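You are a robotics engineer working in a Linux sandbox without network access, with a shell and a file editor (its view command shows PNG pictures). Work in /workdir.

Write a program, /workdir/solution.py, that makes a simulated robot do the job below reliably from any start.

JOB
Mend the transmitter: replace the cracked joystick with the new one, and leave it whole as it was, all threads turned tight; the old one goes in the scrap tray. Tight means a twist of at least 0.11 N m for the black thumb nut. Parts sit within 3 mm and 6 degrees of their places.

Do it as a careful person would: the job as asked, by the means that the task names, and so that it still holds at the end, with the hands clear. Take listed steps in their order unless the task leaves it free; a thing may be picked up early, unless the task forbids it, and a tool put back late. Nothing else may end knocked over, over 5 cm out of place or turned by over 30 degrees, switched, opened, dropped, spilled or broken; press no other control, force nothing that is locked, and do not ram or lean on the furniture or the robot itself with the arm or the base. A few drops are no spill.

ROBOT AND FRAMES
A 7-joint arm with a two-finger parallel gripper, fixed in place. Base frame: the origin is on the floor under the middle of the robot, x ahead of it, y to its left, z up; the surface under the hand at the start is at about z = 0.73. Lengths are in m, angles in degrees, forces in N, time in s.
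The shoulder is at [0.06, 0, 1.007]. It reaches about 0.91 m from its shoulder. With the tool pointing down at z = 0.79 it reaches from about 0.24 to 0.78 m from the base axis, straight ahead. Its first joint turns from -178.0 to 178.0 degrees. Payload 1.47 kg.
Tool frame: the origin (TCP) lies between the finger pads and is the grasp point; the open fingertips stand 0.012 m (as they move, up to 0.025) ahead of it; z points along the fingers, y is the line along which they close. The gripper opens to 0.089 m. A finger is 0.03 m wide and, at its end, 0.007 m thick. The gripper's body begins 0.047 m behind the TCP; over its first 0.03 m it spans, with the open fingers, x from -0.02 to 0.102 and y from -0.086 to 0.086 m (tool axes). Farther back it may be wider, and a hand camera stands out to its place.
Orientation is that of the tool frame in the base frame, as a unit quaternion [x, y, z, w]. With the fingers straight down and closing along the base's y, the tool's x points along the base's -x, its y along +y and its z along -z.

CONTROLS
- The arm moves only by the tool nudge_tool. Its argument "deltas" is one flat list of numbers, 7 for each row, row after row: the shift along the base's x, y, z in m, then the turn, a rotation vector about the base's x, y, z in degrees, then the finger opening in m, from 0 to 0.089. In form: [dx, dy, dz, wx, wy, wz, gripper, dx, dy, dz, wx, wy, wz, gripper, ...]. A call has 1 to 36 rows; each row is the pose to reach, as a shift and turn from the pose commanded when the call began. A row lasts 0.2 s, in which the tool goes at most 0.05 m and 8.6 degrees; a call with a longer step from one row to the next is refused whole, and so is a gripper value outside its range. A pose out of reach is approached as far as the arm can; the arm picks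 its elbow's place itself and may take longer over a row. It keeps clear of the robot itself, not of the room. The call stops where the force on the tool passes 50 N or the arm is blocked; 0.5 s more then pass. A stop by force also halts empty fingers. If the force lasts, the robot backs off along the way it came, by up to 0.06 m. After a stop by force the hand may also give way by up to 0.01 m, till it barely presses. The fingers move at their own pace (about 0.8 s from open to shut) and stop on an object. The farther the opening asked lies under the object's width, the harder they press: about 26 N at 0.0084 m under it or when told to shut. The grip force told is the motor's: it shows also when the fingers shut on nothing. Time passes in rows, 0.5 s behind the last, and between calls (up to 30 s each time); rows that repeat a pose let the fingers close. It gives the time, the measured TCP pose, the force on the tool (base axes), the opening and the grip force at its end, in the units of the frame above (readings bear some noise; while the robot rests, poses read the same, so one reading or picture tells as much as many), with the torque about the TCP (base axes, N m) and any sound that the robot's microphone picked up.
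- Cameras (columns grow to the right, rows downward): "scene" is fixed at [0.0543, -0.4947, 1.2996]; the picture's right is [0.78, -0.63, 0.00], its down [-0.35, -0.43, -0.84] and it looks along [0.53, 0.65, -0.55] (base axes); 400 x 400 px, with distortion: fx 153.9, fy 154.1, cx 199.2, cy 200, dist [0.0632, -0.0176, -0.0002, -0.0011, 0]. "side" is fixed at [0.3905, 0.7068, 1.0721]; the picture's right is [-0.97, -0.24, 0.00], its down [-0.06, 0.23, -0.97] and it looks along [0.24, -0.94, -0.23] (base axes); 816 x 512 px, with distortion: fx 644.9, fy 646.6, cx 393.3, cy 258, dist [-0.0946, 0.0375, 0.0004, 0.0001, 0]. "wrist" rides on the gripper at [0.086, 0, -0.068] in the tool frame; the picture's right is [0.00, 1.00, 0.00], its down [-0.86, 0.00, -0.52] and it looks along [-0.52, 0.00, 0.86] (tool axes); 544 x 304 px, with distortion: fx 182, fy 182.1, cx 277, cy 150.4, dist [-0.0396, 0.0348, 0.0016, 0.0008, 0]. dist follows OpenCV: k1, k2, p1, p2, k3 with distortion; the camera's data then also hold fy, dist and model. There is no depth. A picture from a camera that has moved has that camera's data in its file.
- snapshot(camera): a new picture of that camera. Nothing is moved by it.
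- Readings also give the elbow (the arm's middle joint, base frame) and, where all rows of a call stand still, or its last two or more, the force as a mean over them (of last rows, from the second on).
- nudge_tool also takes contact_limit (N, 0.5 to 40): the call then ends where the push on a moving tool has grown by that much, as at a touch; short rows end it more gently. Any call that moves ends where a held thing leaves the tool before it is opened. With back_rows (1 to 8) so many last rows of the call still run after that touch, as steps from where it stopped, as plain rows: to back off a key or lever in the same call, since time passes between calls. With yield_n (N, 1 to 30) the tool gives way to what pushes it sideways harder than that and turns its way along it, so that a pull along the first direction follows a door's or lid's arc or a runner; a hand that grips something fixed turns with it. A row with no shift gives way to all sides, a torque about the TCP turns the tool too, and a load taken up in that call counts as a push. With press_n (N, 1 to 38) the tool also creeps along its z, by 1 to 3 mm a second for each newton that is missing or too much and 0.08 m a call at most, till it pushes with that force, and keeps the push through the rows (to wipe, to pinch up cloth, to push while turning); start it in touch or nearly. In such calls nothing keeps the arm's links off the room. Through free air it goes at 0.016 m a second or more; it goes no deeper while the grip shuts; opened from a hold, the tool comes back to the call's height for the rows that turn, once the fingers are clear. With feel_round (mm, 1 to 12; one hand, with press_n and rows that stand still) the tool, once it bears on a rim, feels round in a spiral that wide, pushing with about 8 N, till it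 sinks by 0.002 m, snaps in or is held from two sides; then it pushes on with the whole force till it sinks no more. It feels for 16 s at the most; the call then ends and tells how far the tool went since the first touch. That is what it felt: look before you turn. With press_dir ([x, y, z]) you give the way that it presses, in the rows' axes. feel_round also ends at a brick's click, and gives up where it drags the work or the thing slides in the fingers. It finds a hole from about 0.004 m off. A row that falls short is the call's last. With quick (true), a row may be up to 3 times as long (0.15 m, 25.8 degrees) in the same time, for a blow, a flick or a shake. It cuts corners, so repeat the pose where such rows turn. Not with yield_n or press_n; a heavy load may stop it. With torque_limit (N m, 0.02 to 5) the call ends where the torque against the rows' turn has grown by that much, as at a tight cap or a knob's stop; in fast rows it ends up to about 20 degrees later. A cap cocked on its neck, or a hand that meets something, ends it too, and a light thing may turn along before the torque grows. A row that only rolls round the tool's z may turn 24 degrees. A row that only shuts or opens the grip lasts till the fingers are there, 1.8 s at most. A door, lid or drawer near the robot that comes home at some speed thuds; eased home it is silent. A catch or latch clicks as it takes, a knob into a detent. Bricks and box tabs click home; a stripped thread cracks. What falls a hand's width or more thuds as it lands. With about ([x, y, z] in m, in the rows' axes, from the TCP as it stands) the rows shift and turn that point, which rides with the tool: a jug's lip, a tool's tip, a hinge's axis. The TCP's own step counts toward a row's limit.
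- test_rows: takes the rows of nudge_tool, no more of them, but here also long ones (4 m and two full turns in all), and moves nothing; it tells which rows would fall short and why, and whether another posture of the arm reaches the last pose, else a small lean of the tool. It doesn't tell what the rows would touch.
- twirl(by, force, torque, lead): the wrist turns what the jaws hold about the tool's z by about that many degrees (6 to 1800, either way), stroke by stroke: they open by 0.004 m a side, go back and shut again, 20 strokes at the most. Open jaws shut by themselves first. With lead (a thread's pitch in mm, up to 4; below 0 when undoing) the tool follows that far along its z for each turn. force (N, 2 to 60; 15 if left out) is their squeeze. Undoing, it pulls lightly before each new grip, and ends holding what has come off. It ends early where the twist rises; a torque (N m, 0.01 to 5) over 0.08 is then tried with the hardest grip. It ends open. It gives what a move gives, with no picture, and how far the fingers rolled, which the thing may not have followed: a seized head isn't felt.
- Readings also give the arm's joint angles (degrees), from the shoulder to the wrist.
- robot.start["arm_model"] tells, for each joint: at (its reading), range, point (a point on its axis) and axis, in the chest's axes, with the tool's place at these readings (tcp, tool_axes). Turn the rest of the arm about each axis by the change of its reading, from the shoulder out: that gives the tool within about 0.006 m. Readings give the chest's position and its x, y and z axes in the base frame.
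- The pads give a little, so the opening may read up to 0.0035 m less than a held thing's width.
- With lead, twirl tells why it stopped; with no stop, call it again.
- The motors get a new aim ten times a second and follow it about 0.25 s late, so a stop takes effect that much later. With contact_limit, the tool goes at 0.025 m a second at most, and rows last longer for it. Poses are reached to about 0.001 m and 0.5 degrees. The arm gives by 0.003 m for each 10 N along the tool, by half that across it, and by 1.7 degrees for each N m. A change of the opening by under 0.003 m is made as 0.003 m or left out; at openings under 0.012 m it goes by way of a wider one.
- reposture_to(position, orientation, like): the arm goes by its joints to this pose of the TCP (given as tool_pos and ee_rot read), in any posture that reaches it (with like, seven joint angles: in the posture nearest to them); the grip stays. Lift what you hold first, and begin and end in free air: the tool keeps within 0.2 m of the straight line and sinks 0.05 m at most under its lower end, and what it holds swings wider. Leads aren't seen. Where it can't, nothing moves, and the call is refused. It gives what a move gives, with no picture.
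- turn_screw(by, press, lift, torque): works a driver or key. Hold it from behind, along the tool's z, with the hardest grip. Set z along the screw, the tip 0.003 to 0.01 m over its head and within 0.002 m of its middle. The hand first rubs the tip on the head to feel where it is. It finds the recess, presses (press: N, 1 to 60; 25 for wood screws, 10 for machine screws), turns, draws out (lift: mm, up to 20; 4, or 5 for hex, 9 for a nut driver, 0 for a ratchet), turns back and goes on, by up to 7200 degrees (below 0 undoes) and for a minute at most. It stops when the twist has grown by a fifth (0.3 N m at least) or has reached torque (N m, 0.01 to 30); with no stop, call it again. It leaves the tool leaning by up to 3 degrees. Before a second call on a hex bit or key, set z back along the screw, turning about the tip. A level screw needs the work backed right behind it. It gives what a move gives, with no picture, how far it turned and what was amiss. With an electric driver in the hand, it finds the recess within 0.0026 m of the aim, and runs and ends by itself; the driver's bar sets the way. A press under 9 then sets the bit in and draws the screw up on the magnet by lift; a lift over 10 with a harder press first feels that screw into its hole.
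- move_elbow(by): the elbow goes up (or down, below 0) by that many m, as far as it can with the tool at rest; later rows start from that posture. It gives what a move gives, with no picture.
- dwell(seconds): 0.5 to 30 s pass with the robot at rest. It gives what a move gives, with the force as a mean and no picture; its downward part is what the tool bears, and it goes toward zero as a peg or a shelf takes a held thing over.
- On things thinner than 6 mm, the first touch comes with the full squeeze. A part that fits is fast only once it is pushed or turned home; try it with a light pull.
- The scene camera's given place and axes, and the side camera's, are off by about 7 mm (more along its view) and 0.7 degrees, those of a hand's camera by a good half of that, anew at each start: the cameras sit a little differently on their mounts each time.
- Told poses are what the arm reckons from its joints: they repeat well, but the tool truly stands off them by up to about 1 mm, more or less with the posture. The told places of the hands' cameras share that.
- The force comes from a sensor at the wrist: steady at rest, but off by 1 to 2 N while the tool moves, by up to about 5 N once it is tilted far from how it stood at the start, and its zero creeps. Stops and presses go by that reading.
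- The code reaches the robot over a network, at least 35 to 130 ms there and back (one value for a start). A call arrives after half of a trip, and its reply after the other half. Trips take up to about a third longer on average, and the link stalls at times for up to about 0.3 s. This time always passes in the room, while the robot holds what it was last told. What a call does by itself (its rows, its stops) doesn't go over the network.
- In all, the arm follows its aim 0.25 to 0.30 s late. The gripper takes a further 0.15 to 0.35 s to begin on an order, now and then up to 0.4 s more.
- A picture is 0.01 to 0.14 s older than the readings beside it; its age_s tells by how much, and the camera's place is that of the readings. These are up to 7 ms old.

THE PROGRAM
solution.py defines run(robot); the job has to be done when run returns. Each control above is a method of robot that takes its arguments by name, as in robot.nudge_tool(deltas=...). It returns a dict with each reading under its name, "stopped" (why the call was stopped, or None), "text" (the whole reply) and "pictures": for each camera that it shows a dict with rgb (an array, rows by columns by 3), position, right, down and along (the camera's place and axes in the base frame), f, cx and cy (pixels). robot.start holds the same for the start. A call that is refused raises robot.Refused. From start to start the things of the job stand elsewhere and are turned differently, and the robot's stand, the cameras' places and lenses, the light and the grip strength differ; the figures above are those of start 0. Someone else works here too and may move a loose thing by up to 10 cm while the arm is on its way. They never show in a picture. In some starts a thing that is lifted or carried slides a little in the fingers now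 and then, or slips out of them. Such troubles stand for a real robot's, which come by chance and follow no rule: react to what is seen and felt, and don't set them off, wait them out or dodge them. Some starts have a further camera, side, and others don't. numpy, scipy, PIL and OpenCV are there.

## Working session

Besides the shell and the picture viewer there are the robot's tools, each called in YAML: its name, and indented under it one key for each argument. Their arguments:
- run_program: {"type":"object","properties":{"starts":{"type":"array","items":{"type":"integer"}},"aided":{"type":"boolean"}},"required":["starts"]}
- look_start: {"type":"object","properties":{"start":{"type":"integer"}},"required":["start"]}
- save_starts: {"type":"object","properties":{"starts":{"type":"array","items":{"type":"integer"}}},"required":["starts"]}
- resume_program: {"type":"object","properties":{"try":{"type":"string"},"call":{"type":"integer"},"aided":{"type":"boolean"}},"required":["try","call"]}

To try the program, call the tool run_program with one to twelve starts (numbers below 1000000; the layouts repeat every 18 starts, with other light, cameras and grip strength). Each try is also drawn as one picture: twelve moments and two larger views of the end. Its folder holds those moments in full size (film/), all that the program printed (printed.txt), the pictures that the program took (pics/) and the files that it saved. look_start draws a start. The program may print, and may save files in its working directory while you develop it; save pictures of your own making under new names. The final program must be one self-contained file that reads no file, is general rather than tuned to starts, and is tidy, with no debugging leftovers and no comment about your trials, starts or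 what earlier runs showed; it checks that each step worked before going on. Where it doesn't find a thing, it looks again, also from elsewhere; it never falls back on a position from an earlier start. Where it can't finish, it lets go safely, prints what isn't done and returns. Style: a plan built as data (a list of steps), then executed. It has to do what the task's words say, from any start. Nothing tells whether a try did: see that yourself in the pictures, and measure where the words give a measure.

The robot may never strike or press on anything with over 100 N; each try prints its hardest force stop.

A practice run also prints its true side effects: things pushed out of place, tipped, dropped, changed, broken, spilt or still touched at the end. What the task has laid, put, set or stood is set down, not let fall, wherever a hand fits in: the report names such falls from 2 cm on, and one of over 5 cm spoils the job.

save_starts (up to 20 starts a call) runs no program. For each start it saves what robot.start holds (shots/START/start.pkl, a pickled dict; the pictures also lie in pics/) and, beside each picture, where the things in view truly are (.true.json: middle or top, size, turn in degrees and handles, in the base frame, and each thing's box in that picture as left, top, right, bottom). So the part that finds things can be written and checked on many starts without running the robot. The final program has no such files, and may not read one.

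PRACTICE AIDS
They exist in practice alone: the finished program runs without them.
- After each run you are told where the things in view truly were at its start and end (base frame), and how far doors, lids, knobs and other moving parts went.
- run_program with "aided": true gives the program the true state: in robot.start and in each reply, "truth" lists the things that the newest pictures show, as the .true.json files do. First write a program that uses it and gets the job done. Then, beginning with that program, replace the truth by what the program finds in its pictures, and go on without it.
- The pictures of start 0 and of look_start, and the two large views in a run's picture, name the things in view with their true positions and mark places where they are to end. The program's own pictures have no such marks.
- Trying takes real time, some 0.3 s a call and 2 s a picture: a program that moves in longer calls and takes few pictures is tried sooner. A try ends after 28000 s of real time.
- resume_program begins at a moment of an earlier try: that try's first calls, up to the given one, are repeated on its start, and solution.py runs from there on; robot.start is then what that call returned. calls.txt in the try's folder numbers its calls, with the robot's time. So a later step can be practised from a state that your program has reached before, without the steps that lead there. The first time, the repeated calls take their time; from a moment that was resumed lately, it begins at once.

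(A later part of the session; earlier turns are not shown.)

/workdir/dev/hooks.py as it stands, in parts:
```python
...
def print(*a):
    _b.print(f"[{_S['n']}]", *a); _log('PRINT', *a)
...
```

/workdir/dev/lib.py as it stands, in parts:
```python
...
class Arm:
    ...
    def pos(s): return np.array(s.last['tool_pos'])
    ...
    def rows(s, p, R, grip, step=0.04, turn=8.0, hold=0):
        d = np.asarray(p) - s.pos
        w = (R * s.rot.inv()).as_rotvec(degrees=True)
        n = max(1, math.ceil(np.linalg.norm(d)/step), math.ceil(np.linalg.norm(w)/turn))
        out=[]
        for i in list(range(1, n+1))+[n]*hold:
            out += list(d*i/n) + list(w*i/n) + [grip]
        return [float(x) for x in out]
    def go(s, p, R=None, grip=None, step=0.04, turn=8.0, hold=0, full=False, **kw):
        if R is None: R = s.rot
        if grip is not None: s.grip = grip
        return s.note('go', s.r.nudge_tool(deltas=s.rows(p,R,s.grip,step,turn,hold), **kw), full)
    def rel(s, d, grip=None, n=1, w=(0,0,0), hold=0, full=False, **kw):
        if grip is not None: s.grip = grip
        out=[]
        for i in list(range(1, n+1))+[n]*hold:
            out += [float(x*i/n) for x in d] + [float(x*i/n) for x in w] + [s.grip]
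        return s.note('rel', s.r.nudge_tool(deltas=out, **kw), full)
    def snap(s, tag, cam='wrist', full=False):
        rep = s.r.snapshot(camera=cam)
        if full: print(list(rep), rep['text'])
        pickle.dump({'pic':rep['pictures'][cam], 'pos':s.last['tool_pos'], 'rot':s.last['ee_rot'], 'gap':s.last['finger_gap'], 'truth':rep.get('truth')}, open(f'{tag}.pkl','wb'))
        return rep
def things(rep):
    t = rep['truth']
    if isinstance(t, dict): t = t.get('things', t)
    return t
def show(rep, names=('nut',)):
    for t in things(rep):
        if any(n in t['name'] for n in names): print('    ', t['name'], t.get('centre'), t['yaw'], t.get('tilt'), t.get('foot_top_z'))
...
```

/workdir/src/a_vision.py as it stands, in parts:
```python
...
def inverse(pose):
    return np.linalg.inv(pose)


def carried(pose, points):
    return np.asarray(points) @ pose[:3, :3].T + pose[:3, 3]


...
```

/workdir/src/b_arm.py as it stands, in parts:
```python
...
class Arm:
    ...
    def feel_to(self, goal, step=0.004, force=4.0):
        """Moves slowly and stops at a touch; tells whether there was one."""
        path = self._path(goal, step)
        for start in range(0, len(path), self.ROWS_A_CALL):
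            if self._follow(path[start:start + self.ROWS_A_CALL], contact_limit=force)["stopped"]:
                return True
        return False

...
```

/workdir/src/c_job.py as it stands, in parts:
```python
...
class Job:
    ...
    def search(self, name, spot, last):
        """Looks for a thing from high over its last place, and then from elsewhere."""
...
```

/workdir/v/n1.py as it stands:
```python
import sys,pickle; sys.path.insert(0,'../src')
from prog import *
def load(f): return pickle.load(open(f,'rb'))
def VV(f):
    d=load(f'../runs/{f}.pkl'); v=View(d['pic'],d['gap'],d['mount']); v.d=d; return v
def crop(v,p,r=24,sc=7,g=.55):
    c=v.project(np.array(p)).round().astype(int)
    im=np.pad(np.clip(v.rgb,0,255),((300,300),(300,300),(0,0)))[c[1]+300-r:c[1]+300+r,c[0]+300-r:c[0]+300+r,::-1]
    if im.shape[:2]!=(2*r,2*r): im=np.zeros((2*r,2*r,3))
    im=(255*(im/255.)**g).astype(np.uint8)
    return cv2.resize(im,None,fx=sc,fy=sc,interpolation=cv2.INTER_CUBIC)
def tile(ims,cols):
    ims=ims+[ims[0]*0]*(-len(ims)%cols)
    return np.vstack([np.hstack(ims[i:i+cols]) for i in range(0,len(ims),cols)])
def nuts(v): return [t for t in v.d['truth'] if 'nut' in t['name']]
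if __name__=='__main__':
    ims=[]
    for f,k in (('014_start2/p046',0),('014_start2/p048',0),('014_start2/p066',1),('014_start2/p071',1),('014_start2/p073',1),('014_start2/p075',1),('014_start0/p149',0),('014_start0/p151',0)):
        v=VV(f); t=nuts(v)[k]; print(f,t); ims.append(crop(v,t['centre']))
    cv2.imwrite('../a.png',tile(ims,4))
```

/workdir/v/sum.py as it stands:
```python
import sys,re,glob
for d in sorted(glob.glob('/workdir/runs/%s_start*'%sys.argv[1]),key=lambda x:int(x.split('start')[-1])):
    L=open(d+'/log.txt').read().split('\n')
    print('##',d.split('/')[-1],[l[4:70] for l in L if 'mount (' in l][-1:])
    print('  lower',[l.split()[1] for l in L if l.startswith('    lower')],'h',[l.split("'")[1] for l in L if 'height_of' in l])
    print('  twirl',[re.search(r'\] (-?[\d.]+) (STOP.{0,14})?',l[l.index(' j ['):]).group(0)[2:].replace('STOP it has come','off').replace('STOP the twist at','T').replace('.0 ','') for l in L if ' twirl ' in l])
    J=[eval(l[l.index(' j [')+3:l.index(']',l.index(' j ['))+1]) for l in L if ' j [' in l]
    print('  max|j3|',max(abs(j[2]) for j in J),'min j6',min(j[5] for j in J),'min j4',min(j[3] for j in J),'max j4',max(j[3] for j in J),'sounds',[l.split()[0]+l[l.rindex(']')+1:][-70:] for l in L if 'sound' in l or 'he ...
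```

run_program:
  starts: [1,3,4,5,6,7,8,10,11,12,13,14]
  aided: true

```text
start 1: the program ran to its end; ended at 933 s after 338 calls; force stops 0; side effects: none; picture: runs/017_start1/film.png
truly, at the start (base frame, m): new joystick middle [0.596, -0.192, 0.758], turned 15.0 degrees; joystick middle [0.441, -0.509, 0.782], turned -135.0 degrees; orange face plate middle [0.468, -0.482, 0.785], turned -135.0 degrees; black thumb nut middle [0.521, -0.429, 0.789], turned -135.0 degrees; black thumb nut middle [0.415, -0.535, 0.789], turned -135.0 degrees; cracked joystick middle [0.495, -0.455, 0.782], turned -135.0 degrees; scrap tray inside top [0.293, -0.672, 0.733], turned -122.0 degrees
truly, at the end (base frame, m): new joystick middle [0.499, -0.451, 0.788], turned 45.0 degrees; joystick middle [0.44, -0.509, 0.782], turned -135.0 degrees; orange face plate middle [0.304, -0.321, 0.745], turned -135.0 degrees; black thumb nut middle [0.403, -0.334, 0.736], turned 68.0 degrees; black thumb nut middle [0.318, -0.419, 0.736], turned 67.0 degrees; cracked joystick middle [0.276, -0.661, 0.761], turned 148.0 degrees; scrap tray inside top [0.293, -0.672, 0.733], turned -122.0 degrees
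[119] trouble: the part slipped out of the fingers
[184] trouble: the new joystick could not be taken
[248] trouble: the new joystick could not be taken
[312] trouble: the new joystick is nowhere to be seen
[337] trouble: the new joystick is nowhere to be seen
[338] not done: fit the new joystick; put the face plate back; screw the left nut on; screw the right nut on; tighten the left nut; tighten the right nut; take the hand away

start 3: the program ran to its end; ended at 1129 s after 378 calls; force stops 0; side effects: none; picture: runs/017_start3/film.png
truly, at the start (base frame, m): new joystick middle [0.711, -0.179, 0.758], turned -110.0 degrees; joystick middle [0.547, -0.403, 0.782], turned -135.0 degrees; orange face plate middle [0.574, -0.376, 0.785], turned -135.0 degrees; black thumb nut middle [0.627, -0.323, 0.789], turned -135.0 degrees; black thumb nut middle [0.521, -0.429, 0.789], turned -135.0 degrees; cracked joystick middle [0.601, -0.349, 0.782], turned -135.0 degrees; scrap tray inside top [0.353, -0.447, 0.733], turned -159.0 degrees; grey transmitter middle [0.57, -0.372, 0.765], turned -135.0 degrees; scrap tray middle [0.353, -0.447, 0.742], turned -159.0 degrees
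truly, at the end (base frame, m): new joystick middle [0.601, -0.35, 0.782], turned -46.0 degrees; joystick middle [0.547, -0.402, 0.782], turned -136.0 degrees; orange face plate middle [0.574, -0.377, 0.785], turned -135.0 degrees; black thumb nut middle [0.628, -0.324, 0.789], turned 78.0 degrees; black thumb nut middle [0.52, -0.429, 0.789], turned 64.0 degrees; cracked joystick middle [0.353, -0.444, 0.761], turned 111.0 degrees; scrap tray inside top [0.353, -0.447, 0.733], turned -159.0 degrees; grey transmitter middle [0.57, -0.372, 0.765], turned -136.0 degrees; scrap tray middle [0.353, -0.447, 0.742], turned -159.0 degrees; transmitter leaflet middle [0.816, -0.517, 0.863], turned -138.0 degrees
[181] trouble: the left nut does not go into its seat
[226] trouble: the left nut does not go into its seat
[342] the left nut holds against 0.16 N m
[377] the right nut holds against 0.17 N m
[378] done: the transmitter is mended

start 4: the program ran to its end; ended at 1041 s after 289 calls; force stops 0; side effects: none; picture: runs/017_start4/film.png
truly, at the start (base frame, m): new joystick middle [0.636, 0.402, 0.758], turned -155.0 degrees; joystick middle [0.622, 0.052, 0.782], turned -90.0 degrees; orange face plate middle [0.622, 0.09, 0.785], turned -90.0 degrees; black thumb nut middle [0.622, 0.165, 0.789], turned -90.0 degrees; black thumb nut middle [0.622, 0.015, 0.789], turned -90.0 degrees; cracked joystick middle [0.622, 0.128, 0.782], turned -90.0 degrees; scrap tray inside top [0.499, -0.105, 0.733], turned -108.0 degrees; scrap tray middle [0.499, -0.105, 0.742], turned -108.0 degrees; grey transmitter middle [0.616, 0.09, 0.765], turned -90.0 degrees
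truly, at the end (base frame, m): new joystick middle [0.622, 0.128, 0.782], turned -91.0 degrees; joystick middle [0.621, 0.053, 0.782], turned -91.0 degrees; orange face plate middle [0.622, 0.091, 0.785], turned -91.0 degrees; black thumb nut middle [0.623, 0.165, 0.789], turned 112.0 degrees; black thumb nut middle [0.621, 0.015, 0.789], turned 97.0 degrees; cracked joystick middle [0.498, -0.105, 0.761], turned 162.0 degrees; scrap tray inside top [0.499, -0.105, 0.733], turned -108.0 degrees; grey transmitter middle [0.616, 0.09, 0.765], turned -91.0 degrees; transmitter leaflet middle [0.838, 0.131, 0.863], turned -89.0 degrees; scrap tray middle [0.499, -0.105, 0.742], turned -108.0 degrees
[253] the left nut holds against 0.23 N m
[288] the right nut holds against 0.24 N m
[289] done: the transmitter is mended

start 5: the program ran to its end; ended at 996 s after 272 calls; force stops 0; side effects: none; picture: runs/017_start5/film.png
truly, at the start (base frame, m): new joystick middle [0.515, 0.096, 0.758], turned 169.0 degrees; joystick middle [0.622, -0.098, 0.782], turned -90.0 degrees; orange face plate middle [0.622, -0.06, 0.785], turned -90.0 degrees; black thumb nut middle [0.622, 0.015, 0.789], turned -90.0 degrees; black thumb nut middle [0.622, -0.135, 0.789], turned -90.0 degrees; cracked joystick middle [0.622, -0.022, 0.782], turned -90.0 degrees; scrap tray inside top [0.56, -0.37, 0.733], turned -119.0 degrees; scrap tray middle [0.56, -0.37, 0.742], turned -119.0 degrees
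truly, at the end (base frame, m): new joystick middle [0.623, -0.023, 0.782], turned 179.0 degrees; joystick middle [0.621, -0.098, 0.782], turned -91.0 degrees; orange face plate middle [0.622, -0.06, 0.785], turned -91.0 degrees; black thumb nut middle [0.623, 0.015, 0.789], turned 99.0 degrees; black thumb nut middle [0.621, -0.135, 0.789], turned 84.0 degrees; cracked joystick middle [0.557, -0.368, 0.761], turned 151.0 degrees; scrap tray inside top [0.56, -0.37, 0.733], turned -119.0 degrees; grey transmitter middle [0.616, -0.06, 0.765], turned -91.0 degrees; transmitter leaflet middle [0.871, -0.175, 0.863], turned -77.0 degrees; scrap tray middle [0.56, -0.37, 0.742], turned -119.0 degrees
[236] the left nut holds against 0.25 N m
[271] the right nut holds against 0.23 N m
[272] done: the transmitter is mended

start 6: the program ran to its end; ended at 1012 s after 268 calls; force stops 0; side effects: none; picture: runs/017_start6/film.png
truly, at the start (base frame, m): new joystick middle [0.675, -0.3, 0.758], turned -116.0 degrees; joystick middle [0.441, -0.509, 0.782], turned -135.0 degrees; orange face plate middle [0.468, -0.482, 0.785], turned -135.0 degrees; black thumb nut middle [0.521, -0.429, 0.789], turned -135.0 degrees; black thumb nut middle [0.415, -0.535, 0.789], turned -135.0 degrees; cracked joystick middle [0.495, -0.455, 0.782], turned -135.0 degrees; scrap tray inside top [0.333, -0.644, 0.733], turned -123.0 degrees
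truly, at the end (base frame, m): new joystick middle [0.496, -0.456, 0.782], turned -46.0 degrees; joystick middle [0.441, -0.508, 0.782], turned -136.0 degrees; orange face plate middle [0.469, -0.482, 0.785], turned -136.0 degrees; black thumb nut middle [0.521, -0.43, 0.789], turned 55.0 degrees; black thumb nut middle [0.414, -0.535, 0.789], turned 40.0 degrees; cracked joystick middle [0.317, -0.633, 0.761], turned 147.0 degrees; scrap tray inside top [0.333, -0.644, 0.733], turned -123.0 degrees; grey transmitter middle [0.464, -0.478, 0.765], turned -136.0 degrees; scrap tray middle [0.333, -0.644, 0.742], turned -123.0 degrees; transmitter leaflet middle [0.664, -0.638, 0.863], turned -121.0 degrees
[232] the left nut holds against 0.24 N m
[267] the right nut holds against 0.20 N m
[268] done: the transmitter is mended

start 7: the program ran to its end; ended at 1012 s after 270 calls; force stops 0; side effects: none; picture: runs/017_start7/film.png
truly, at the start (base frame, m): new joystick middle [0.54, 0.266, 0.758], turned -17.0 degrees; joystick middle [0.622, 0.052, 0.782], turned -90.0 degrees; orange face plate middle [0.622, 0.09, 0.785], turned -90.0 degrees; black thumb nut middle [0.622, 0.165, 0.789], turned -90.0 degrees; black thumb nut middle [0.622, 0.015, 0.789], turned -90.0 degrees; cracked joystick middle [0.622, 0.128, 0.782], turned -90.0 degrees; scrap tray inside top [0.562, -0.142, 0.733], turned -87.0 degrees; grey transmitter middle [0.616, 0.09, 0.765], turned -90.0 degrees; scrap tray middle [0.562, -0.142, 0.742], turned -87.0 degrees
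truly, at the end (base frame, m): new joystick middle [0.623, 0.127, 0.782], turned -1.0 degrees; joystick middle [0.621, 0.052, 0.782], turned -91.0 degrees; orange face plate middle [0.622, 0.089, 0.785], turned -91.0 degrees; black thumb nut middle [0.623, 0.165, 0.789], turned 117.0 degrees; black thumb nut middle [0.621, 0.015, 0.789], turned 101.0 degrees; cracked joystick middle [0.558, -0.142, 0.761], turned -177.0 degrees; scrap tray inside top [0.562, -0.142, 0.733], turned -87.0 degrees; grey transmitter middle [0.616, 0.09, 0.765], turned -91.0 degrees; transmitter leaflet middle [0.898, 0.083, 0.863], turned -94.0 degrees; scrap tray middle [0.562, -0.142, 0.742], turned -87.0 degrees
[234] the left nut holds against 0.20 N m
[269] the right nut holds against 0.19 N m
[270] done: the transmitter is mended

start 8: the program ran to its end; ended at 993 s after 282 calls; force stops 0; side effects: none; picture: runs/017_start8/film.png
truly, at the start (base frame, m): new joystick middle [0.678, -0.358, 0.758], turned -99.0 degrees; joystick middle [0.512, -0.509, 0.782], turned -135.0 degrees; orange face plate middle [0.539, -0.482, 0.785], turned -135.0 degrees; black thumb nut middle [0.592, -0.429, 0.789], turned -135.0 degrees; black thumb nut middle [0.486, -0.535, 0.789], turned -135.0 degrees; cracked joystick middle [0.566, -0.455, 0.782], turned -135.0 degrees; scrap tray inside top [0.354, -0.612, 0.733], turned -115.0 degrees; grey transmitter middle [0.535, -0.478, 0.765], turned -135.0 degrees
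truly, at the end (base frame, m): new joystick middle [0.566, -0.456, 0.782], turned -46.0 degrees; joystick middle [0.512, -0.508, 0.782], turned -136.0 degrees; orange face plate middle [0.539, -0.482, 0.785], turned -136.0 degrees; black thumb nut middle [0.592, -0.43, 0.789], turned 42.0 degrees; black thumb nut middle [0.485, -0.535, 0.789], turned 63.0 degrees; cracked joystick middle [0.338, -0.604, 0.761], turned 155.0 degrees; scrap tray inside top [0.354, -0.612, 0.733], turned -115.0 degrees; grey transmitter middle [0.534, -0.478, 0.765], turned -136.0 degrees; scrap tray middle [0.354, -0.612, 0.742], turned -115.0 degrees; transmitter leaflet middle [0.782, -0.573, 0.863], turned -136.0 degrees
[86] trouble: the part slipped out of the fingers
[246] the left nut holds against 0.20 N m
[281] the right nut holds against 0.21 N m
[282] done: the transmitter is mended

start 10: the program ran to its end; ended at 995 s after 271 calls; force stops 0; side effects: none; picture: runs/017_start10/film.png
truly, at the start (base frame, m): new joystick middle [0.53, 0.114, 0.758], turned 134.0 degrees; joystick middle [0.622, -0.098, 0.782], turned -90.0 degrees; orange face plate middle [0.622, -0.06, 0.785], turned -90.0 degrees; black thumb nut middle [0.622, 0.015, 0.789], turned -90.0 degrees; black thumb nut middle [0.622, -0.135, 0.789], turned -90.0 degrees; cracked joystick middle [0.622, -0.022, 0.782], turned -90.0 degrees; scrap tray inside top [0.623, -0.329, 0.733], turned -71.0 degrees
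truly, at the end (base frame, m): new joystick middle [0.623, -0.022, 0.782], turned 179.0 degrees; joystick middle [0.621, -0.098, 0.782], turned -91.0 degrees; orange face plate middle [0.622, -0.06, 0.785], turned -91.0 degrees; black thumb nut middle [0.623, 0.015, 0.789], turned 97.0 degrees; black thumb nut middle [0.621, -0.135, 0.789], turned 81.0 degrees; cracked joystick middle [0.623, -0.329, 0.761], turned 109.0 degrees; scrap tray inside top [0.623, -0.329, 0.733], turned -71.0 degrees; grey transmitter middle [0.616, -0.06, 0.765], turned -91.0 degrees; transmitter leaflet middle [0.82, -0.08, 0.863], turned -88.0 degrees; scrap tray middle [0.623, -0.329, 0.742], turned -71.0 degrees
[235] the left nut holds against 0.27 N m
[270] the right nut holds against 0.26 N m
[271] done: the transmitter is mended

start 11: the program ran to its end; ended at 1031 s after 269 calls; force stops 0; side effects: none; picture: runs/017_start11/film.png
truly, at the start (base frame, m): new joystick middle [0.499, -0.217, 0.758], turned -120.0 degrees; joystick middle [0.476, -0.545, 0.782], turned -135.0 degrees; orange face plate middle [0.503, -0.518, 0.785], turned -135.0 degrees; black thumb nut middle [0.556, -0.465, 0.789], turned -135.0 degrees; black thumb nut middle [0.45, -0.571, 0.789], turned -135.0 degrees; cracked joystick middle [0.53, -0.491, 0.782], turned -135.0 degrees; scrap tray inside top [0.235, -0.648, 0.733], turned -117.0 degrees; grey transmitter middle [0.499, -0.513, 0.765], turned -135.0 degrees
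truly, at the end (base frame, m): new joystick middle [0.531, -0.491, 0.782], turned -46.0 degrees; joystick middle [0.476, -0.544, 0.782], turned -136.0 degrees; orange face plate middle [0.504, -0.518, 0.785], turned -136.0 degrees; black thumb nut middle [0.557, -0.465, 0.789], turned 55.0 degrees; black thumb nut middle [0.45, -0.57, 0.789], turned -139.0 degrees; cracked joystick middle [0.24, -0.638, 0.761], turned 63.0 degrees; scrap tray inside top [0.235, -0.648, 0.733], turned -117.0 degrees; grey transmitter middle [0.499, -0.514, 0.765], turned -136.0 degrees; scrap tray middle [0.235, -0.648, 0.742], turned -117.0 degrees
[233] the left nut holds against 0.20 N m
[268] the right nut holds against 0.21 N m
[269] done: the transmitter is mended

start 12: the program ran to its end; ended at 1001 s after 278 calls; force stops 0; side effects: none; picture: runs/017_start12/film.png
truly, at the start (base frame, m): new joystick middle [0.657, 0.227, 0.758], turned 131.0 degrees; joystick middle [0.622, -0.098, 0.782], turned -90.0 degrees; orange face plate middle [0.622, -0.06, 0.785], turned -90.0 degrees; black thumb nut middle [0.622, 0.015, 0.789], turned -90.0 degrees; black thumb nut middle [0.622, -0.135, 0.789], turned -90.0 degrees; cracked joystick middle [0.622, -0.022, 0.782], turned -90.0 degrees; scrap tray inside top [0.632, -0.298, 0.733], turned -77.0 degrees; grey transmitter middle [0.616, -0.06, 0.765], turned -90.0 degrees; scrap tray middle [0.632, -0.298, 0.742], turned -77.0 degrees; transmitter leaflet middle [0.849, -0.145, 0.863], turned -80.0 degrees
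truly, at the end (base frame, m): new joystick middle [0.623, -0.022, 0.782], turned 179.0 degrees; joystick middle [0.621, -0.097, 0.782], turned -91.0 degrees; orange face plate middle [0.622, -0.06, 0.785], turned -91.0 degrees; black thumb nut middle [0.623, 0.015, 0.789], turned 99.0 degrees; black thumb nut middle [0.621, -0.135, 0.789], turned 83.0 degrees; cracked joystick middle [0.629, -0.299, 0.761], turned -168.0 degrees; scrap tray inside top [0.632, -0.298, 0.733], turned -77.0 degrees; grey transmitter middle [0.616, -0.06, 0.765], turned -91.0 degrees; transmitter leaflet middle [0.849, -0.145, 0.863], turned -80.0 degrees; scrap tray middle [0.632, -0.298, 0.742], turned -77.0 degrees
[242] the left nut holds against 0.22 N m
[277] the right nut holds against 0.22 N m
[278] done: the transmitter is mended

start 13: the program ran to its end; ended at 1019 s after 271 calls; force stops 0; side effects: none; picture: runs/017_start13/film.png
truly, at the start (base frame, m): new joystick middle [0.623, 0.221, 0.758], turned -126.0 degrees; joystick middle [0.622, 0.002, 0.782], turned -90.0 degrees; orange face plate middle [0.622, 0.04, 0.785], turned -90.0 degrees; black thumb nut middle [0.622, 0.115, 0.789], turned -90.0 degrees; black thumb nut middle [0.622, -0.035, 0.789], turned -90.0 degrees; cracked joystick middle [0.622, 0.078, 0.782], turned -90.0 degrees; scrap tray inside top [0.645, -0.173, 0.733], turned -68.0 degrees; grey transmitter middle [0.616, 0.04, 0.765], turned -90.0 degrees; scrap tray middle [0.645, -0.173, 0.742], turned -68.0 degrees
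truly, at the end (base frame, m): new joystick middle [0.622, 0.078, 0.782], turned -91.0 degrees; joystick middle [0.621, 0.002, 0.782], turned -91.0 degrees; orange face plate middle [0.622, 0.04, 0.785], turned -90.0 degrees; black thumb nut middle [0.623, 0.115, 0.789], turned 109.0 degrees; black thumb nut middle [0.621, -0.035, 0.789], turned 93.0 degrees; cracked joystick middle [0.642, -0.174, 0.761], turned -158.0 degrees; scrap tray inside top [0.645, -0.173, 0.733], turned -68.0 degrees; grey transmitter middle [0.616, 0.04, 0.765], turned -91.0 degrees; transmitter leaflet middle [0.89, -0.014, 0.863], turned -85.0 degrees; scrap tray middle [0.645, -0.173, 0.742], turned -68.0 degrees
[235] the left nut holds against 0.25 N m
[270] the right nut holds against 0.23 N m
[271] done: the transmitter is mended

start 14: the program ran to its end; ended at 1023 s after 270 calls; force stops 0; side effects: none; picture: runs/017_start14/film.png
truly, at the start (base frame, m): new joystick middle [0.46, 0.116, 0.758], turned 12.0 degrees; joystick middle [0.622, -0.098, 0.782], turned -90.0 degrees; orange face plate middle [0.622, -0.06, 0.785], turned -90.0 degrees; black thumb nut middle [0.622, 0.015, 0.789], turned -90.0 degrees; black thumb nut middle [0.622, -0.135, 0.789], turned -90.0 degrees; cracked joystick middle [0.622, -0.022, 0.782], turned -90.0 degrees; scrap tray inside top [0.682, -0.315, 0.733], turned -66.0 degrees; scrap tray middle [0.682, -0.315, 0.742], turned -66.0 degrees; grey transmitter middle [0.616, -0.06, 0.765], turned -90.0 degrees
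truly, at the end (base frame, m): new joystick middle [0.623, -0.023, 0.782], turned 89.0 degrees; joystick middle [0.621, -0.097, 0.782], turned -91.0 degrees; orange face plate middle [0.622, -0.059, 0.785], turned -91.0 degrees; black thumb nut middle [0.623, 0.015, 0.789], turned 96.0 degrees; black thumb nut middle [0.621, -0.135, 0.789], turned 82.0 degrees; cracked joystick middle [0.674, -0.298, 0.761], turned 114.0 degrees; scrap tray inside top [0.682, -0.315, 0.733], turned -66.0 degrees; grey transmitter middle [0.616, -0.06, 0.765], turned -91.0 degrees; transmitter leaflet middle [0.886, -0.048, 0.863], turned -89.0 degrees; scrap tray middle [0.682, -0.315, 0.742], turned -66.0 degrees
[234] the left nut holds against 0.24 N m
[269] the right nut holds against 0.23 N m
[270] done: the transmitter is mended
```

```bash
cd /workdir && cat > v/show.sh <<'E'
#!/bin/sh
# show.sh run from to [keep-regex]
awk -v a=$2 -v b=$3 '$1 ~ /^[0-9]+$/ {n=$1} n>=a && n<=b' /workdir/runs/$1/log.txt | python3 -c "
import sys,re
keep='${4:-nut}'
for l in sys.stdin:
    l=l.rstrip()
    if ' snap ' in l:
        l=l.split()[0]+' snap '+' '.join(m.group(0) for m in re.finditer(r'\S+\[[^]]*\] y-?\d+ t\d+',l) if re.search(keep,m.group(0).split('[')[0]))
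    l=re.sub(r' j \[[^]]*\]','',l); l=re.sub(r'stopped in row (\d+): the force on the tool changed.*',r'row \1',l); l=l.replace(\"{'contact_limit': \",'{').replace('np.float64','')
    print(l[:170])
"
E
chmod +x v/show.sh; python v/sum.py 017 | grep -v "^##.*xx" | cut -c1-200; echo; v/show.sh 017_start1 112 135 new_joy
```

```text
## 017_start1 ['table 0.7303 mount (2.3 -0.2 -2.9 | -0.0 0.3 -0.0) (469.1 -481.6 7']
  lower ['1.8', '2.2', '0.4', '-1.2'] h []
  twirl ['-900', '-900', '-380off o', '-900', '-900', '-380off o']
  max|j3| 133 min j6 26 min j4 51 max j4 144 sounds []
## 017_start3 ['table 0.7301 mount (-2.6 -3.0 -1.0 | -0.0 -0.3 0.1) (574.4 -376.4 ']
  lower ['2.0', '1.0', '0.4', '-0.4', '-0.5', '0.1', '4.0', '4.1', '3.7', '3.8', '-0.4', '5.7', '4.2', '4.1', '3.9', '-0.4', '-0.4', '3.5', '4.1', '4.3', '0.1'] h ['-0.3', '-0.7']
  twirl ['-900', '-900', '-380off o', '-900', '-900', '-380off o', '900', '900', '346T ', '900', '900', '355T ']
  max|j3| 38 min j6 27 min j4 63 max j4 142 sounds []
## 017_start4 ['table 0.7304 mount (-0.2 4.7 0.1 | -0.1 -0.2 0.5) (622.1 90.1 770.']
  lower ['2.0', '1.6', '0.1', '-1.3', '0.1', '0.2', '0.1', '-0.3', '-0.4'] h ['-0.2', '-0.8']
  twirl ['-900', '-900', '-390off o', '-900', '-900', '-390off o', '900', '900', '353T ', '900', '900', '353T ']
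  max|j3| 60 min j6 23 min j4 53 max j4 155 sounds []
## 017_start5 ['table 0.7302 mount (3.3 -3.2 -1.7 | -0.5 0.0 0.3) (622.3 -59.1 770']
  lower ['1.9', '1.7', '0.4', '-0.8', '-0.1', '-0.1', '-0.1', '0.4'] h ['-0.5', '-1.4']
  twirl ['-900', '-900', '-390off o', '-900', '-900', '-390off o', '900', '900', '353T ', '900', '900', '354T ']
  max|j3| 38 min j6 23 min j4 84 max j4 157 sounds []
## 017_start6 ['table 0.7306 mount (-2.7 4.7 1.5 | -0.3 0.2 -0.4) (467.8 -482.3 77']
  lower ['1.9', '1.4', '0.4', '-1.5', '-0.6', '-0.1', '-0.6', '-0.4'] h ['-0.5', '-0.6']
  twirl ['-900', '-900', '-380off o', '-900', '-900', '-380off o', '900', '900', '352T ', '900', '900', '341T ']
  max|j3| 40 min j6 26 min j4 59 max j4 144 sounds []
## 017_start7 ['table 0.7303 mount (-0.9 -2.2 0.4 | -0.2 0.4 0.2) (622.0 90.3 770.']
  lower ['2.0', '-0.1', '0.3', '-0.8', '-0.0', '0.1', '-0.6', '0.5'] h ['-0.7', '-1.0']
  twirl ['-900', '-900', '-390off o', '-900', '-900', '-390off o', '900', '900', '352T ', '900', '900', '352T ']
  max|j3| 62 min j6 23 min j4 96 max j4 156 sounds []
## 017_start8 ['table 0.7301 mount (1.5 1.1 -1.6 | -0.1 0.1 0.0) (538.4 -482.4 770']
  lower ['2.4', '1.7', '-0.6', '0.2', '0.4', '-0.1', '-0.5', '-0.7'] h ['-0.3', '-1.3']
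  twirl ['-900', '-900', '-370off o', '-900', '-900', '-370off o', '900', '900', '383T ', '900', '900', '344T ']
  max|j3| 34 min j6 30 min j4 57 max j4 135 sounds ['86 left the tool; the commanded pose is now the measured one heard: thud']
## 017_start10 ['table 0.7304 mount (2.7 -1.4 -6.0 | -0.1 0.1 -0.1) (622.1 -60.1 77']
  lower ['1.0', '1.4', '0.2', '-0.4', '0.0', '0.1', '-0.4', '-0.4'] h ['-0.4', '-0.6']
  twirl ['-900', '-900', '-390off o', '-900', '-900', '-390off o', '900', '900', '354T ', '900', '900', '351T ']
  max|j3| 44 min j6 23 min j4 73 max j4 157 sounds []
## 017_start11 ['table 0.7304 mount (5.0 2.2 0.5 | -0.2 0.2 0.4) (503.0 -517.9 770.']
  lower ['1.1', '1.5', '0.2', '0.1', '-0.2', '0.2', '-0.9', '-0.8'] h ['-0.6', '-1.1']
  twirl ['-900', '-900', '-370off o', '-900', '-900', '-550off o', '900', '900', '344T ', '900', '900', '340T ']
  max|j3| 34 min j6 30 min j4 53 max j4 133 sounds []
## 017_start12 ['table 0.7307 mount (3.8 -3.3 3.7 | 0.4 0.3 -0.4) (622.3 -59.4 770.']
  lower ['0.9', '2.4', '0.1', '-0.4', '0.7', '0.4', '-0.1', '-0.4'] h ['-0.1', '-0.3']
  twirl ['-900', '-900', '-390off o', '-900', '-900', '-390off o', '900', '900', '352T ', '900', '900', '352T ']
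  max|j3| 62 min j6 23 min j4 77 max j4 157 sounds []
## 017_start13 ['table 0.7298 mount (-0.6 3.2 3.0 | -0.3 0.2 -0.4) (621.1 39.9 769.']
  lower ['1.1', '1.6', '0.5', '-0.2', '-0.1', '0.3', '-0.6', '-0.5'] h ['-0.7', '-0.3']
  twirl ['-900', '-900', '-390off o', '-900', '-900', '-390off o', '900', '900', '353T ', '900', '900', '353T ']
  max|j3| 60 min j6 23 min j4 89 max j4 158 sounds []
## 017_start14 ['table 0.7310 mount (-2.4 2.9 -1.0 | -0.1 -0.3 0.2) (622.3 -59.2 77']
  lower ['1.1', '1.1', '-0.0', '-0.9', '-0.1', '0.1', '-0.1', '-0.2'] h ['-0.6', '-0.4']
  twirl ['-900', '-900', '-390off o', '-900', '-900', '-390off o', '900', '900', '352T ', '900', '900', '352T ']
  max|j3| 38 min j6 22 min j4 58 max j4 157 sounds []

112 nudge {4.0} t518 (596.5 -190.7 820.7 y14.8 t0.1) g 0.0612 F [0.1, -0.5, 0.3] Tz -0.02
113 snap new_joy[596, -192, 730] y15 t0
    spot ('new joystick', True, '(596.5 -190.6 730.5 y15.2 t0.0)', ([0.92], 1))
114 nudge {4.0} t521 (596.5 -190.8 770.6 y15.3 t0.1) g 0.0612 F [-0.2, -0.2, 0.3] Tz -0.01
115 snap new_joy[596, -192, 730] y15 t0
    spot ('new joystick', True, '(596.5 -190.7 730.6 y15.1 t0.0)', ([0.91], 1))
116 nudge  t524 (596.6 -190.7 771.3 y15.3 t0.1) g 0.046 F [0.0, -0.3, -0.1] Tz -0.02
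117 snap new_joy[596, -192, 730] y15 t0
    check_grip ('new joystick', '(0.2 -0.0 0.0 | -0.0 -0.2 -0.1)', '(596.9 -190.9 730.3 y15.1 t0.1)', ([0.89], 1))
118 nudge  t526 (596.2 -190.8 865.2 y15.3 t0.1) g 0.046 F [-0.1, -0.4, -0.2] Tz -0.01
119 nudge  t529 (495.5 -455.6 865.4 y44.7 t0.3) g 0.0348 F [0.4, -0.6, -0.1] Tz -0.02  STOP stopped in row 10: the held thing left the tool; the commanded pose is now the
PRINT trouble: the part slipped out of the fingers
120 nudge  t530 (495.4 -455.6 865.3 y44.7 t0.3) g 0.0424 F [0.1, -0.5, 0.0] Tz -0.02
== STEP fit the new joystick call 120
121 nudge  t532 (495.4 -455.6 865.3 y44.7 t0.3) g 0.0424 F [0.1, -0.3, 0.3] Tz -0.02
122 snap new_joy[499, -451, 754] y45 t20
    track (True, '(468.5 -481.4 770.4 y-45.1 t0.0)', ([0.99], 1))
    best_grasp (270, 0, (0.03423460742755845))
123 nudge  t535 (495.8 -455.4 865.8 y-45.5 t0.3) g 0.0596 F [-0.1, -0.4, -0.2] Tz -0.02
124 snap new_joy[499, -451, 754] y45 t20
    spot ('new joystick', False, '(495.5 -455.4 824.4 y-45.5 t0.3)', ([0.41, 0.35, 0.35, 0.27], 7))
125 nudge  t536 (495.4 -454.7 880.9 y-46.1 t0.3) g 0.0884 F [0.4, 0.2, -0.1] Tz -0.01
126 snap new_joy[499, -451, 754] y45 t20
    spot ('new joystick', False, '(495.5 -455.4 824.4 y-45.5 t0.3)', ([0.43, 0.39, 0.38, 0.32], 7))
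127 nudge  t539 (495.8 -455.7 880.8 y23.8 t0.4) g 0.0884 F [-0.2, -0.5, -0.1] Tz -0.01
128 snap new_joy[499, -451, 754] y45 t20
    spot ('new joystick', False, '(495.5 -455.4 824.4 y-45.5 t0.3)', ([0.49, 0.43, 0.42, 0.32], 7))
129 nudge  t544 (495.2 -454.9 880.3 y-116.1 t0.1) g 0.0884 F [0.0, -0.3, 0.1] Tz -0.02
130 snap new_joy[499, -451, 754] y45 t20
    spot ('new joystick', False, '(495.5 -455.4 824.4 y-45.5 t0.3)', ([0.39, 0.39, 0.35, 0.32], 7))
131 nudge  t547 (446.9 -404.6 1050.5 y-46.1 t19.9) g 0.0884 F [0.4, -0.4, -0.4] Tz -0.03
132 snap new_joy[499, -451, 754] y45 t20
    spot ('new joystick', True, '(499.8 -449.4 770.2 y45.6 t0.0)', ([0.92, 0.92, 0.62, 0.6], 7))
    best_grasp (180, 0, (0.007224907851514092))
133 nudge  t551 (499.6 -449.2 864.5 y-134.5 t0.2) g 0.0596 F [0.1, -0.4, 0.0] Tz -0.03
134 snap new_joy[499, -451, 754] y45 t20
    spot ('new joystick', False, '(499.8 -449.4 770.2 y-134.4 t0.0)', ([0.37, 0.36, 0.3, 0.29], 7))
135 nudge  t555 (499.7 -449.2 880.4 y-45.6 t0.3) g 0.0884 F [-0.2, -0.4, 0.0] Tz -0.02
```

```bash
cd /workdir && v/show.sh 017_start3 160 228 nut | grep -v -E "spot|track" | cut -c1-150 | head -75; echo; v/show.sh 017_start8 80 92 plate; grep -E "^    spot" runs/017_start4/log.txt | grep -c False;  grep -E "^    spot" runs/017_start12/log.txt | grep  False | cut -c1-120; v/show.sh 017_start11 54 64 nut
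```

```text
160 nudge {3.0} t586 (628.6 -323.3 819.9 y-4.8 t0.3) g 0.0166 F [-0.9, 0.0, -0.1] Tz 0.0  STOP row 9
161 nudge {3.0} t588 (628.4 -323.5 819.5 y-4.8 t0.3) g 0.0166 F [-1.1, 0.0, -0.1] Tz 0.0  STOP row 5
162 nudge {3.0} t589 (628.1 -323.1 819.5 y-4.8 t0.3) g 0.0166 F [-0.7, 0.0, 0.0] Tz 0.0  STOP row 3
    lower 4.0
163 nudge  t590 (628.9 -323.4 827.2 y-4.4 t0.3) g 0.0166 F [0.1, 0.1, -0.5] Tz 0.0
164 snap nut[629, -323, 800] y108 t1 nut[425, -315, 730] y67 t0
    check_grip ('left nut', '(-1.4 -0.1 0.0 | 0.0 0.0 -0.0)', '(628.0 -323.6 799.5 y-4.4 t0.2)', ([0.82], 1))
165 nudge  t591 (629.2 -323.4 825.1 y-4.4 t0.3) g 0.0166 F [0.0, 0.2, -0.4] Tz 0.0
166 nudge {3.0} t593 (628.8 -323.4 819.9 y-4.4 t0.3) g 0.0166 F [-0.8, 0.0, -0.1] Tz -0.01  STOP row 9
167 nudge {3.0} t595 (628.8 -323.0 819.8 y-4.8 t0.1) g 0.0166 F [-0.8, 0.0, 0.2] Tz 0.0  STOP row 4
168 nudge {3.0} t596 (628.2 -323.3 819.6 y-4.8 t0.0) g 0.0166 F [-0.8, 0.0, 0.1] Tz 0.0  STOP row 4
    lower 4.1
169 nudge  t598 (629.6 -322.9 827.5 y-4.8 t0.1) g 0.0166 F [0.1, 0.0, -0.4] Tz -0.01
170 snap nut[629, -323, 800] y108 t1 nut[425, -315, 730] y67 t0
    check_grip ('left nut', '(-1.4 -0.1 0.0 | 0.0 0.0 0.0)', '(628.7 -323.1 799.8 y-4.7 t0.2)', ([0.86], 1))
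171 nudge  t599 (629.3 -323.8 825.3 y-4.8 t0.1) g 0.0166 F [-0.1, 0.0, -0.3] Tz 0.01
172 nudge {3.0} t601 (628.8 -323.9 819.8 y-4.8 t0.1) g 0.0166 F [-0.9, 0.0, 0.1] Tz 0.0  STOP row 9
173 nudge {3.0} t602 (628.5 -323.0 819.9 y-4.8 t0.1) g 0.0166 F [-0.9, 0.0, 0.2] Tz 0.0  STOP row 4
174 nudge {3.0} t604 (628.9 -323.9 819.3 y-4.5 t0.0) g 0.0166 F [-1.0, 0.0, 0.0] Tz 0.01  STOP row 4
    lower 3.7
175 nudge  t605 (629.5 -322.4 827.6 y-4.5 t0.1) g 0.0166 F [-0.2, 0.2, -0.5] Tz -0.01
176 snap nut[629, -323, 800] y108 t1 nut[425, -315, 730] y67 t0
    check_grip ('left nut', '(-1.4 -0.1 0.0 | 0.0 0.0 0.0)', '(628.5 -322.8 799.9 y-4.4 t0.2)', ([0.86], 1))
177 nudge  t606 (628.8 -323.6 825.7 y-4.9 t0.0) g 0.0166 F [0.0, 0.1, -0.1] Tz -0.01
178 nudge {3.0} t608 (629.2 -324.1 819.8 y-4.9 t0.0) g 0.0166 F [-0.7, 0.0, 0.2] Tz -0.01  STOP row 9
179 nudge {3.0} t610 (629.2 -323.7 819.8 y-4.9 t0.0) g 0.0166 F [-1.1, 0.1, 0.4] Tz 0.0  STOP row 4
180 nudge {3.0} t612 (628.9 -323.9 819.4 y-4.9 t0.0) g 0.0166 F [-0.9, 0.1, 0.4] Tz 0.0  STOP row 5
    lower 3.8
181 nudge  t613 (630.1 -323.2 827.4 y-4.9 t0.1) g 0.0166 F [-0.3, 0.0, -0.4] Tz -0.01
PRINT trouble: the left nut does not go into its seat
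    free_place (510.0 -225.0 730.1 y-45.6 t0.0)
182 nudge  t614 (630.4 -323.4 864.7 y-4.9 t0.0) g 0.0166 F [0.0, 0.1, -0.3] Tz -0.01
183 nudge  t616 (511.1 -225.4 865.1 y-45.6 t0.3) g 0.0166 F [-0.2, 0.0, -0.6] Tz -0.01
184 snap nut[511, -226, 837] y67 t1 nut[425, -315, 730] y67 t0
    check_grip ('left nut', '(-1.4 -0.1 0.0 | 0.0 0.0 0.0)', '(509.9 -225.1 837.2 y-45.7 t0.1)', ([1.0], 1))
185 nudge {4.0} t621 (511.2 -226.0 769.4 y-45.6 t0.3) g 0.0166 F [-0.3, 0.2, -0.4] Tz 0.0
186 nudge {3.0} t625 (511.2 -226.4 757.2 y-45.6 t0.3) g 0.0166 F [-0.2, 0.4, 0.4] Tz 0.0  STOP row 16
    lower -0.4
187 nudge  t627 (511.2 -226.4 757.2 y-45.6 t0.3) g 0.0259 F [-0.1, 0.3, -0.1] Tz 0.0
188 nudge  t629 (511.5 -226.1 865.2 y-45.6 t0.3) g 0.0259 F [-0.1, 0.2, -0.4] Tz -0.01
189 snap nut[511, -226, 730] y67 t0 nut[425, -315, 730] y67 t0
190 nudge  t630 (511.5 -226.2 865.1 y-45.6 t0.3) g 0.0339 F [0.1, 0.1, -0.2] Tz -0.01
== STEP screw the left nut on call 190
    best_grasp (0, 0, (0.02489536753573997))
191 nudge  t632 (511.6 -225.6 865.1 y-45.6 t0.5) g 0.0314 F [0.0, 0.3, -0.3] Tz -0.01
192 snap nut[511, -226, 730] y67 t0 nut[425, -315, 730] y67 t0
193 nudge {4.0} t637 (511.5 -225.8 778.3 y-45.6 t0.5) g 0.0314 F [0.0, 0.3, -0.1] Tz 0.0
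194 snap nut[511, -226, 730] y67 t0 nut[425, -315, 730] y67 t0
195 nudge {4.0} t639 (510.8 -225.6 756.9 y-45.6 t0.1) g 0.0314 F [0.0, 0.1, -0.2] Tz 0.0
196 snap nut[511, -226, 730] y67 t0 nut[425, -315, 730] y67 t0
197 nudge  t641 (510.8 -225.5 757.0 y-45.6 t0.1) g 0.0166 F [0.1, 0.4, -0.1] Tz 0.0
198 snap nut[511, -226, 730] y67 t0 nut[425, -315, 730] y67 t0
    check_grip ('left nut', '(-0.8 -0.1 0.0 | 0.0 0.0 0.0)', '(510.5 -225.3 729.3 y-45.7 t0.1)', ([1.0], 1))
199 nudge  t643 (511.5 -226.0 865.3 y-45.6 t0.1) g 0.0166 F [0.1, 0.1, -0.3] Tz -0.01
200 nudge  t645 (628.2 -323.6 865.1 y-5.0 t0.1) g 0.0166 F [-0.1, 0.2, -0.2] Tz -0.01
201 snap nut[629, -324, 838] y108 t0 nut[425, -315, 730] y67 t0
    check_grip ('left nut', '(-0.8 0.1 0.0 | 0.0 0.0 0.0)', '(628.2 -323.7 837.6 y-5.0 t0.2)', ([0.93], 1))
202 nudge {4.0} t648 (628.4 -323.7 827.8 y-5.0 t0.1) g 0.0166 F [0.1, 0.1, -0.1] Tz 0.01
203 snap nut[629, -324, 801] y108 t0 nut[425, -315, 730] y67 t0
    check_grip ('left nut', '(-0.7 0.1 0.0 | 0.0 0.0 0.0)', '(628.4 -323.7 799.9 y-5.0 t0.2)', ([0.86], 1))
204 nudge  t649 (629.0 -324.0 825.5 y-5.0 t0.1) g 0.0166 F [0.1, 0.2, -0.1] Tz 0.0
205 nudge {3.0} t651 (629.4 -323.9 821.2 y-5.0 t0.1) g 0.0166 F [0.0, 0.1, 0.1] Tz 0.0  STOP row 7
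206 nudge {3.0} t652 (629.3 -323.9 821.2 y-4.5 t0.2) g 0.0166 F [0.1, 0.2, 0.8] Tz 0.0  STOP row 5
207 nudge {3.0} t654 (629.3 -323.8 821.2 y-4.5 t0.2) g 0.0166 F [0.1, 0.1, 0.6] Tz 0.0  STOP row 5
    lower 5.7
208 nudge  t655 (628.6 -324.1 827.5 y-4.9 t0.4) g 0.0166 F [0.1, 0.1, -0.4] Tz -0.01
209 snap nut[629, -324, 800] y108 t0 nut[425, -315, 730] y67 t0
    check_grip ('left nut', '(-0.7 0.0 0.0 | 0.0 0.0 0.0)', '(628.1 -324.2 799.8 y-5.0 t0.4)', ([0.82], 1))
210 nudge  t656 (628.8 -324.0 825.0 y-5.0 t0.2) g 0.0166 F [-0.1, 0.3, -0.1] Tz -0.01
211 nudge {3.0} t658 (628.8 -324.4 820.1 y-5.0 t0.1) g 0.0166 F [-0.4, 0.2, 0.3] Tz 0.0  STOP row 9
212 nudge {3.0} t660 (628.7 -324.0 820.0 y-4.6 t0.1) g 0.0166 F [-0.6, 0.3, 0.3] Tz 0.0  STOP row 4
213 nudge {3.0} t661 (628.5 -324.1 819.7 y-4.6 t0.1) g 0.0166 F [-0.5, 0.2, 0.3] Tz 0.0  STOP row 4
    lower 4.2
214 nudge  t662 (628.5 -323.4 827.4 y-4.6 t0.1) g 0.0166 F [0.0, 0.2, -0.2] Tz 0.0
215 snap nut[629, -324, 800] y108 t0 nut[425, -315, 730] y67 t0

80 nudge  t446 (537.4 -482.8 847.9 y-45.3 t0.2) g 0.0209 F [0.4, 0.1, -0.1] Tz 0.01
81 nudge {4.0} t449 (538.1 -482.7 810.7 y-45.3 t0.2) g 0.0209 F [0.5, 0.0, -0.1] Tz 0.01
82 nudge  t450 (537.9 -482.6 810.5 y-45.3 t0.2) g 0.0092 F [0.5, -0.1, 0.0] Tz 0.02
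83 snap plate[538, -482, 770] y-135 t0
    check_grip ('plate', '(-0.2 -0.2 0.4 | 0.3 0.2 -0.2)', '(537.4 -482.6 770.6 y-45.6 t0.2)', ([0.79, 0.79, 0.79, 0.79], 13))
84 nudge {12.0} t454 (538.2 -482.8 840.1 y-45.3 t0.2) g 0.0088 F [0.3, 0.0, -0.6] Tz 0.01
    free_place (375.0 -320.0 730.1 y-45.3 t0.0)
85 nudge  t455 (538.4 -483.0 865.3 y-45.3 t0.2) g 0.0088 F [0.3, 0.1, -0.6] Tz 0.01
86 nudge  t458 (375.0 -319.4 865.2 y-45.3 t0.1) g 0.0 F [0.4, 0.1, -0.2] Tz 0.01  STOP stopped in row 8: the held thing left the tool; the commanded pose is now the measu
PRINT trouble: the part slipped out of the fingers
87 nudge  t459 (375.1 -319.5 865.2 y-45.3 t0.1) g 0.0079 F [0.5, 0.2, -0.2] Tz 0.01
== STEP take the face plate off call 87
88 snap plate[369, -310, 730] y-136 t0
    spot ('plate', True, '(369.1 -310.3 730.3 y-45.7 t0.0)', ([0.97], 1))
== STEP put the cracked joystick in the tray call 88
89 nudge  t462 (565.2 -455.9 864.7 y44.8 t0.2) g 0.0583 F [0.2, 0.0, -0.2] Tz 0.01
90 snap plate[369, -310, 730] y-136 t0
    track (True, '(537.9 -482.1 770.4 y-45.2 t0.0)', ([0.99], 1))
91 nudge  t464 (564.4 -455.2 847.5 y44.7 t0.1) g 0.0583 F [0.4, 0.1, -0.1] Tz 0.02
92 nudge {4.0} t467 (564.5 -455.2 795.5 y44.7 t0.1) g 0.0583 F [0.4, 0.1, 0.0] Tz 0.01
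0
54 nudge  t255 (450.6 -570.8 847.4 y-80.2 t0.1) g 0.026 F [0.3, -0.2, -0.4] Tz 0.0
55 nudge {4.0} t258 (450.6 -571.1 812.1 y-80.2 t0.1) g 0.026 F [0.2, -0.1, -0.1] Tz 0.01
56 twirl {'by': -900, 'force': 30, 'lead': -0.8} t325 (449.8 -570.7 814.2 y100.0 t0.3) g 0.0269 F [0.1, -0.2, -0.2] Tz 0.01 -900.0
57 nudge  t330 (450.7 -571.1 814.0 y-56.8 t0.1) g 0.0269 F [-0.1, -0.3, -0.1] Tz 0.01
58 nudge  t331 (450.9 -571.0 814.6 y-80.1 t0.3) g 0.0269 F [0.0, -0.1, -0.3] Tz 0.0
59 twirl {'by': -900, 'force': 30, 'lead': -0.8} t400 (449.6 -570.4 816.5 y100.0 t0.7) g 0.026 F [0.0, -0.2, -0.2] Tz 0.01 -900.0
60 nudge  t405 (451.0 -570.2 816.4 y-56.7 t0.3) g 0.026 F [0.0, 0.2, -0.4] Tz 0.01
61 nudge  t406 (450.6 -571.4 816.3 y-80.2 t0.1) g 0.026 F [0.1, -0.2, -0.2] Tz 0.01
62 twirl {'by': -900, 'force': 30, 'lead': -0.8} t443 (449.7 -570.2 821.7 y109.7 t0.3) g 0.0168 F [0.2, -0.1, -0.4] Tz 0.0 -550.0 STOP it has come off its thread and is s
63 nudge  t444 (449.6 -570.2 821.5 y109.7 t0.3) g 0.0168 F [0.2, -0.2, -0.4] Tz 0.01
64 nudge {6.0} t448 (449.7 -569.9 833.9 y109.7 t0.3) g 0.0168 F [0.2, -0.1, -0.3] Tz 0.01
    free_place (355.0 -455.0 730.4 y-44.7 t0.0)
```

```bash
cd /workdir/v && cat > n2.py <<'E'
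from n1 import *
import glob,re,os
np.set_printoptions(precision=1,suppress=True,linewidth=200)
for d in sorted(glob.glob('../runs/017_start*'),key=lambda x:int(x.split('start')[-1])):
    L=open(d+'/log.txt').read().split('\n'); on=False; n=None; rows=[]
    for l in L:
        if 'STEP screw' in l: on=True
        if re.match(r'\d+ snap',l): n=int(l.split()[0])
        if on and 'check_grip' in l:
            v=VV(os.path.basename(d)+'/p%03d'%n)
            t=min(nuts(v),key=lambda t:np.linalg.norm(np.array(t['centre'])-v.tool[:3,3]))
            true=carried(inverse(v.tool),t['centre'])*1e3
            m=[float(x) for x in l.split("'(")[1].split('|')[0].split()]
            rows.append([m[0],m[1],true[0],-true[1],true[2]-21])
    if rows:
        r=np.array(rows); print(d[-8:],len(r),'meas x,y',r[:,:2].mean(0),'true x,y,z',r[:,2:].mean(0),'bias x %.1f'%(r[:,0]-r[:,2]).mean(), 'first',r[0,0])
E
python n2.py
```

```text
7_start3 23 meas x,y [-1.2 -0. ] true x,y,z [-0.5 -0.1 -0.7] bias x -0.7 first -1.4
7_start4 6 meas x,y [-0.7 -0. ] true x,y,z [-0.7  0.1 -0.1] bias x 0.0 first -0.8
7_start5 6 meas x,y [0.1 0. ] true x,y,z [-0.5 -0.5 -0. ] bias x 0.6 first -0.1
7_start6 6 meas x,y [-0.5 -0.1] true x,y,z [-0.2 -0.1  0.5] bias x -0.3 first -0.3
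7_start7 6 meas x,y [-0.4  0.1] true x,y,z [-0.5  0.  -0. ] bias x 0.1 first -0.6
7_start8 6 meas x,y [-0.4 -0.1] true x,y,z [0.1 0.  0. ] bias x -0.5 first -0.2
_start10 6 meas x,y [-0.8 -0.2] true x,y,z [-0.5  0.1  0.1] bias x -0.3 first -0.7
_start11 6 meas x,y [-0.5 -0.1] true x,y,z [ 0.4  0.2 -0.2] bias x -0.9 first -0.6
_start12 6 meas x,y [-0.6 -0.1] true x,y,z [-0.7 -0.4  0.4] bias x 0.1 first -0.1
_start13 6 meas x,y [-0.5 -0.1] true x,y,z [ 0.7  0.5 -0.6] bias x -1.2 first -0.6
_start14 6 meas x,y [-0.5 -0.1] true x,y,z [-1.  -0.6  0.7] bias x 0.5 first -0.8
```

```bash
cd /workdir && cat > dev/e13.py <<'E'
def run(robot):
    a = Arm(robot); a.grip=0.0
    a.note=lambda tag,rep,full=False: (setattr(a,'last',rep),rep)[1]
    def st(tag,r):
        t=[t for t in things(a.snap('x')) if 'nut' in t['name']]
        t=min(t,key=lambda t:np.linalg.norm(np.array(t['centre'])-a.pos))
        print(tag,r['time_s'],r['tool_pos'],r['finger_gap'],r['contact_force'],np.round((np.array(t['centre'])-a.pos)*1e3,1),t['tilt'],(r['stopped'] or '')[:150])
    p0=a.pos.copy()
    for off in ((0,0),(0.001,0.001),(-0.003,0.001),(-0.001,-0.0025)):
        a.go(p0+[0,0,0.004]+np.r_[off,0]*(1 if off!=(0,0) else 0) if off==(0,0) else np.r_[a.pos[:2],p0[2]+0.004],step=0.004,hold=1)
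        a.go(p0+[0,0,0.004]+np.r_[off,0],step=0.004,hold=1)
        r=a.rel([0,0,-0.012],n=12,contact_limit=3.0); st('touch',r)
        r=a.rel([0,0,0],n=3,press_n=5.0,feel_round=3.0); st('feel',r)
E
cat dev/lib.py dev/e13.py > solution.py
```

```text
(no output)
```

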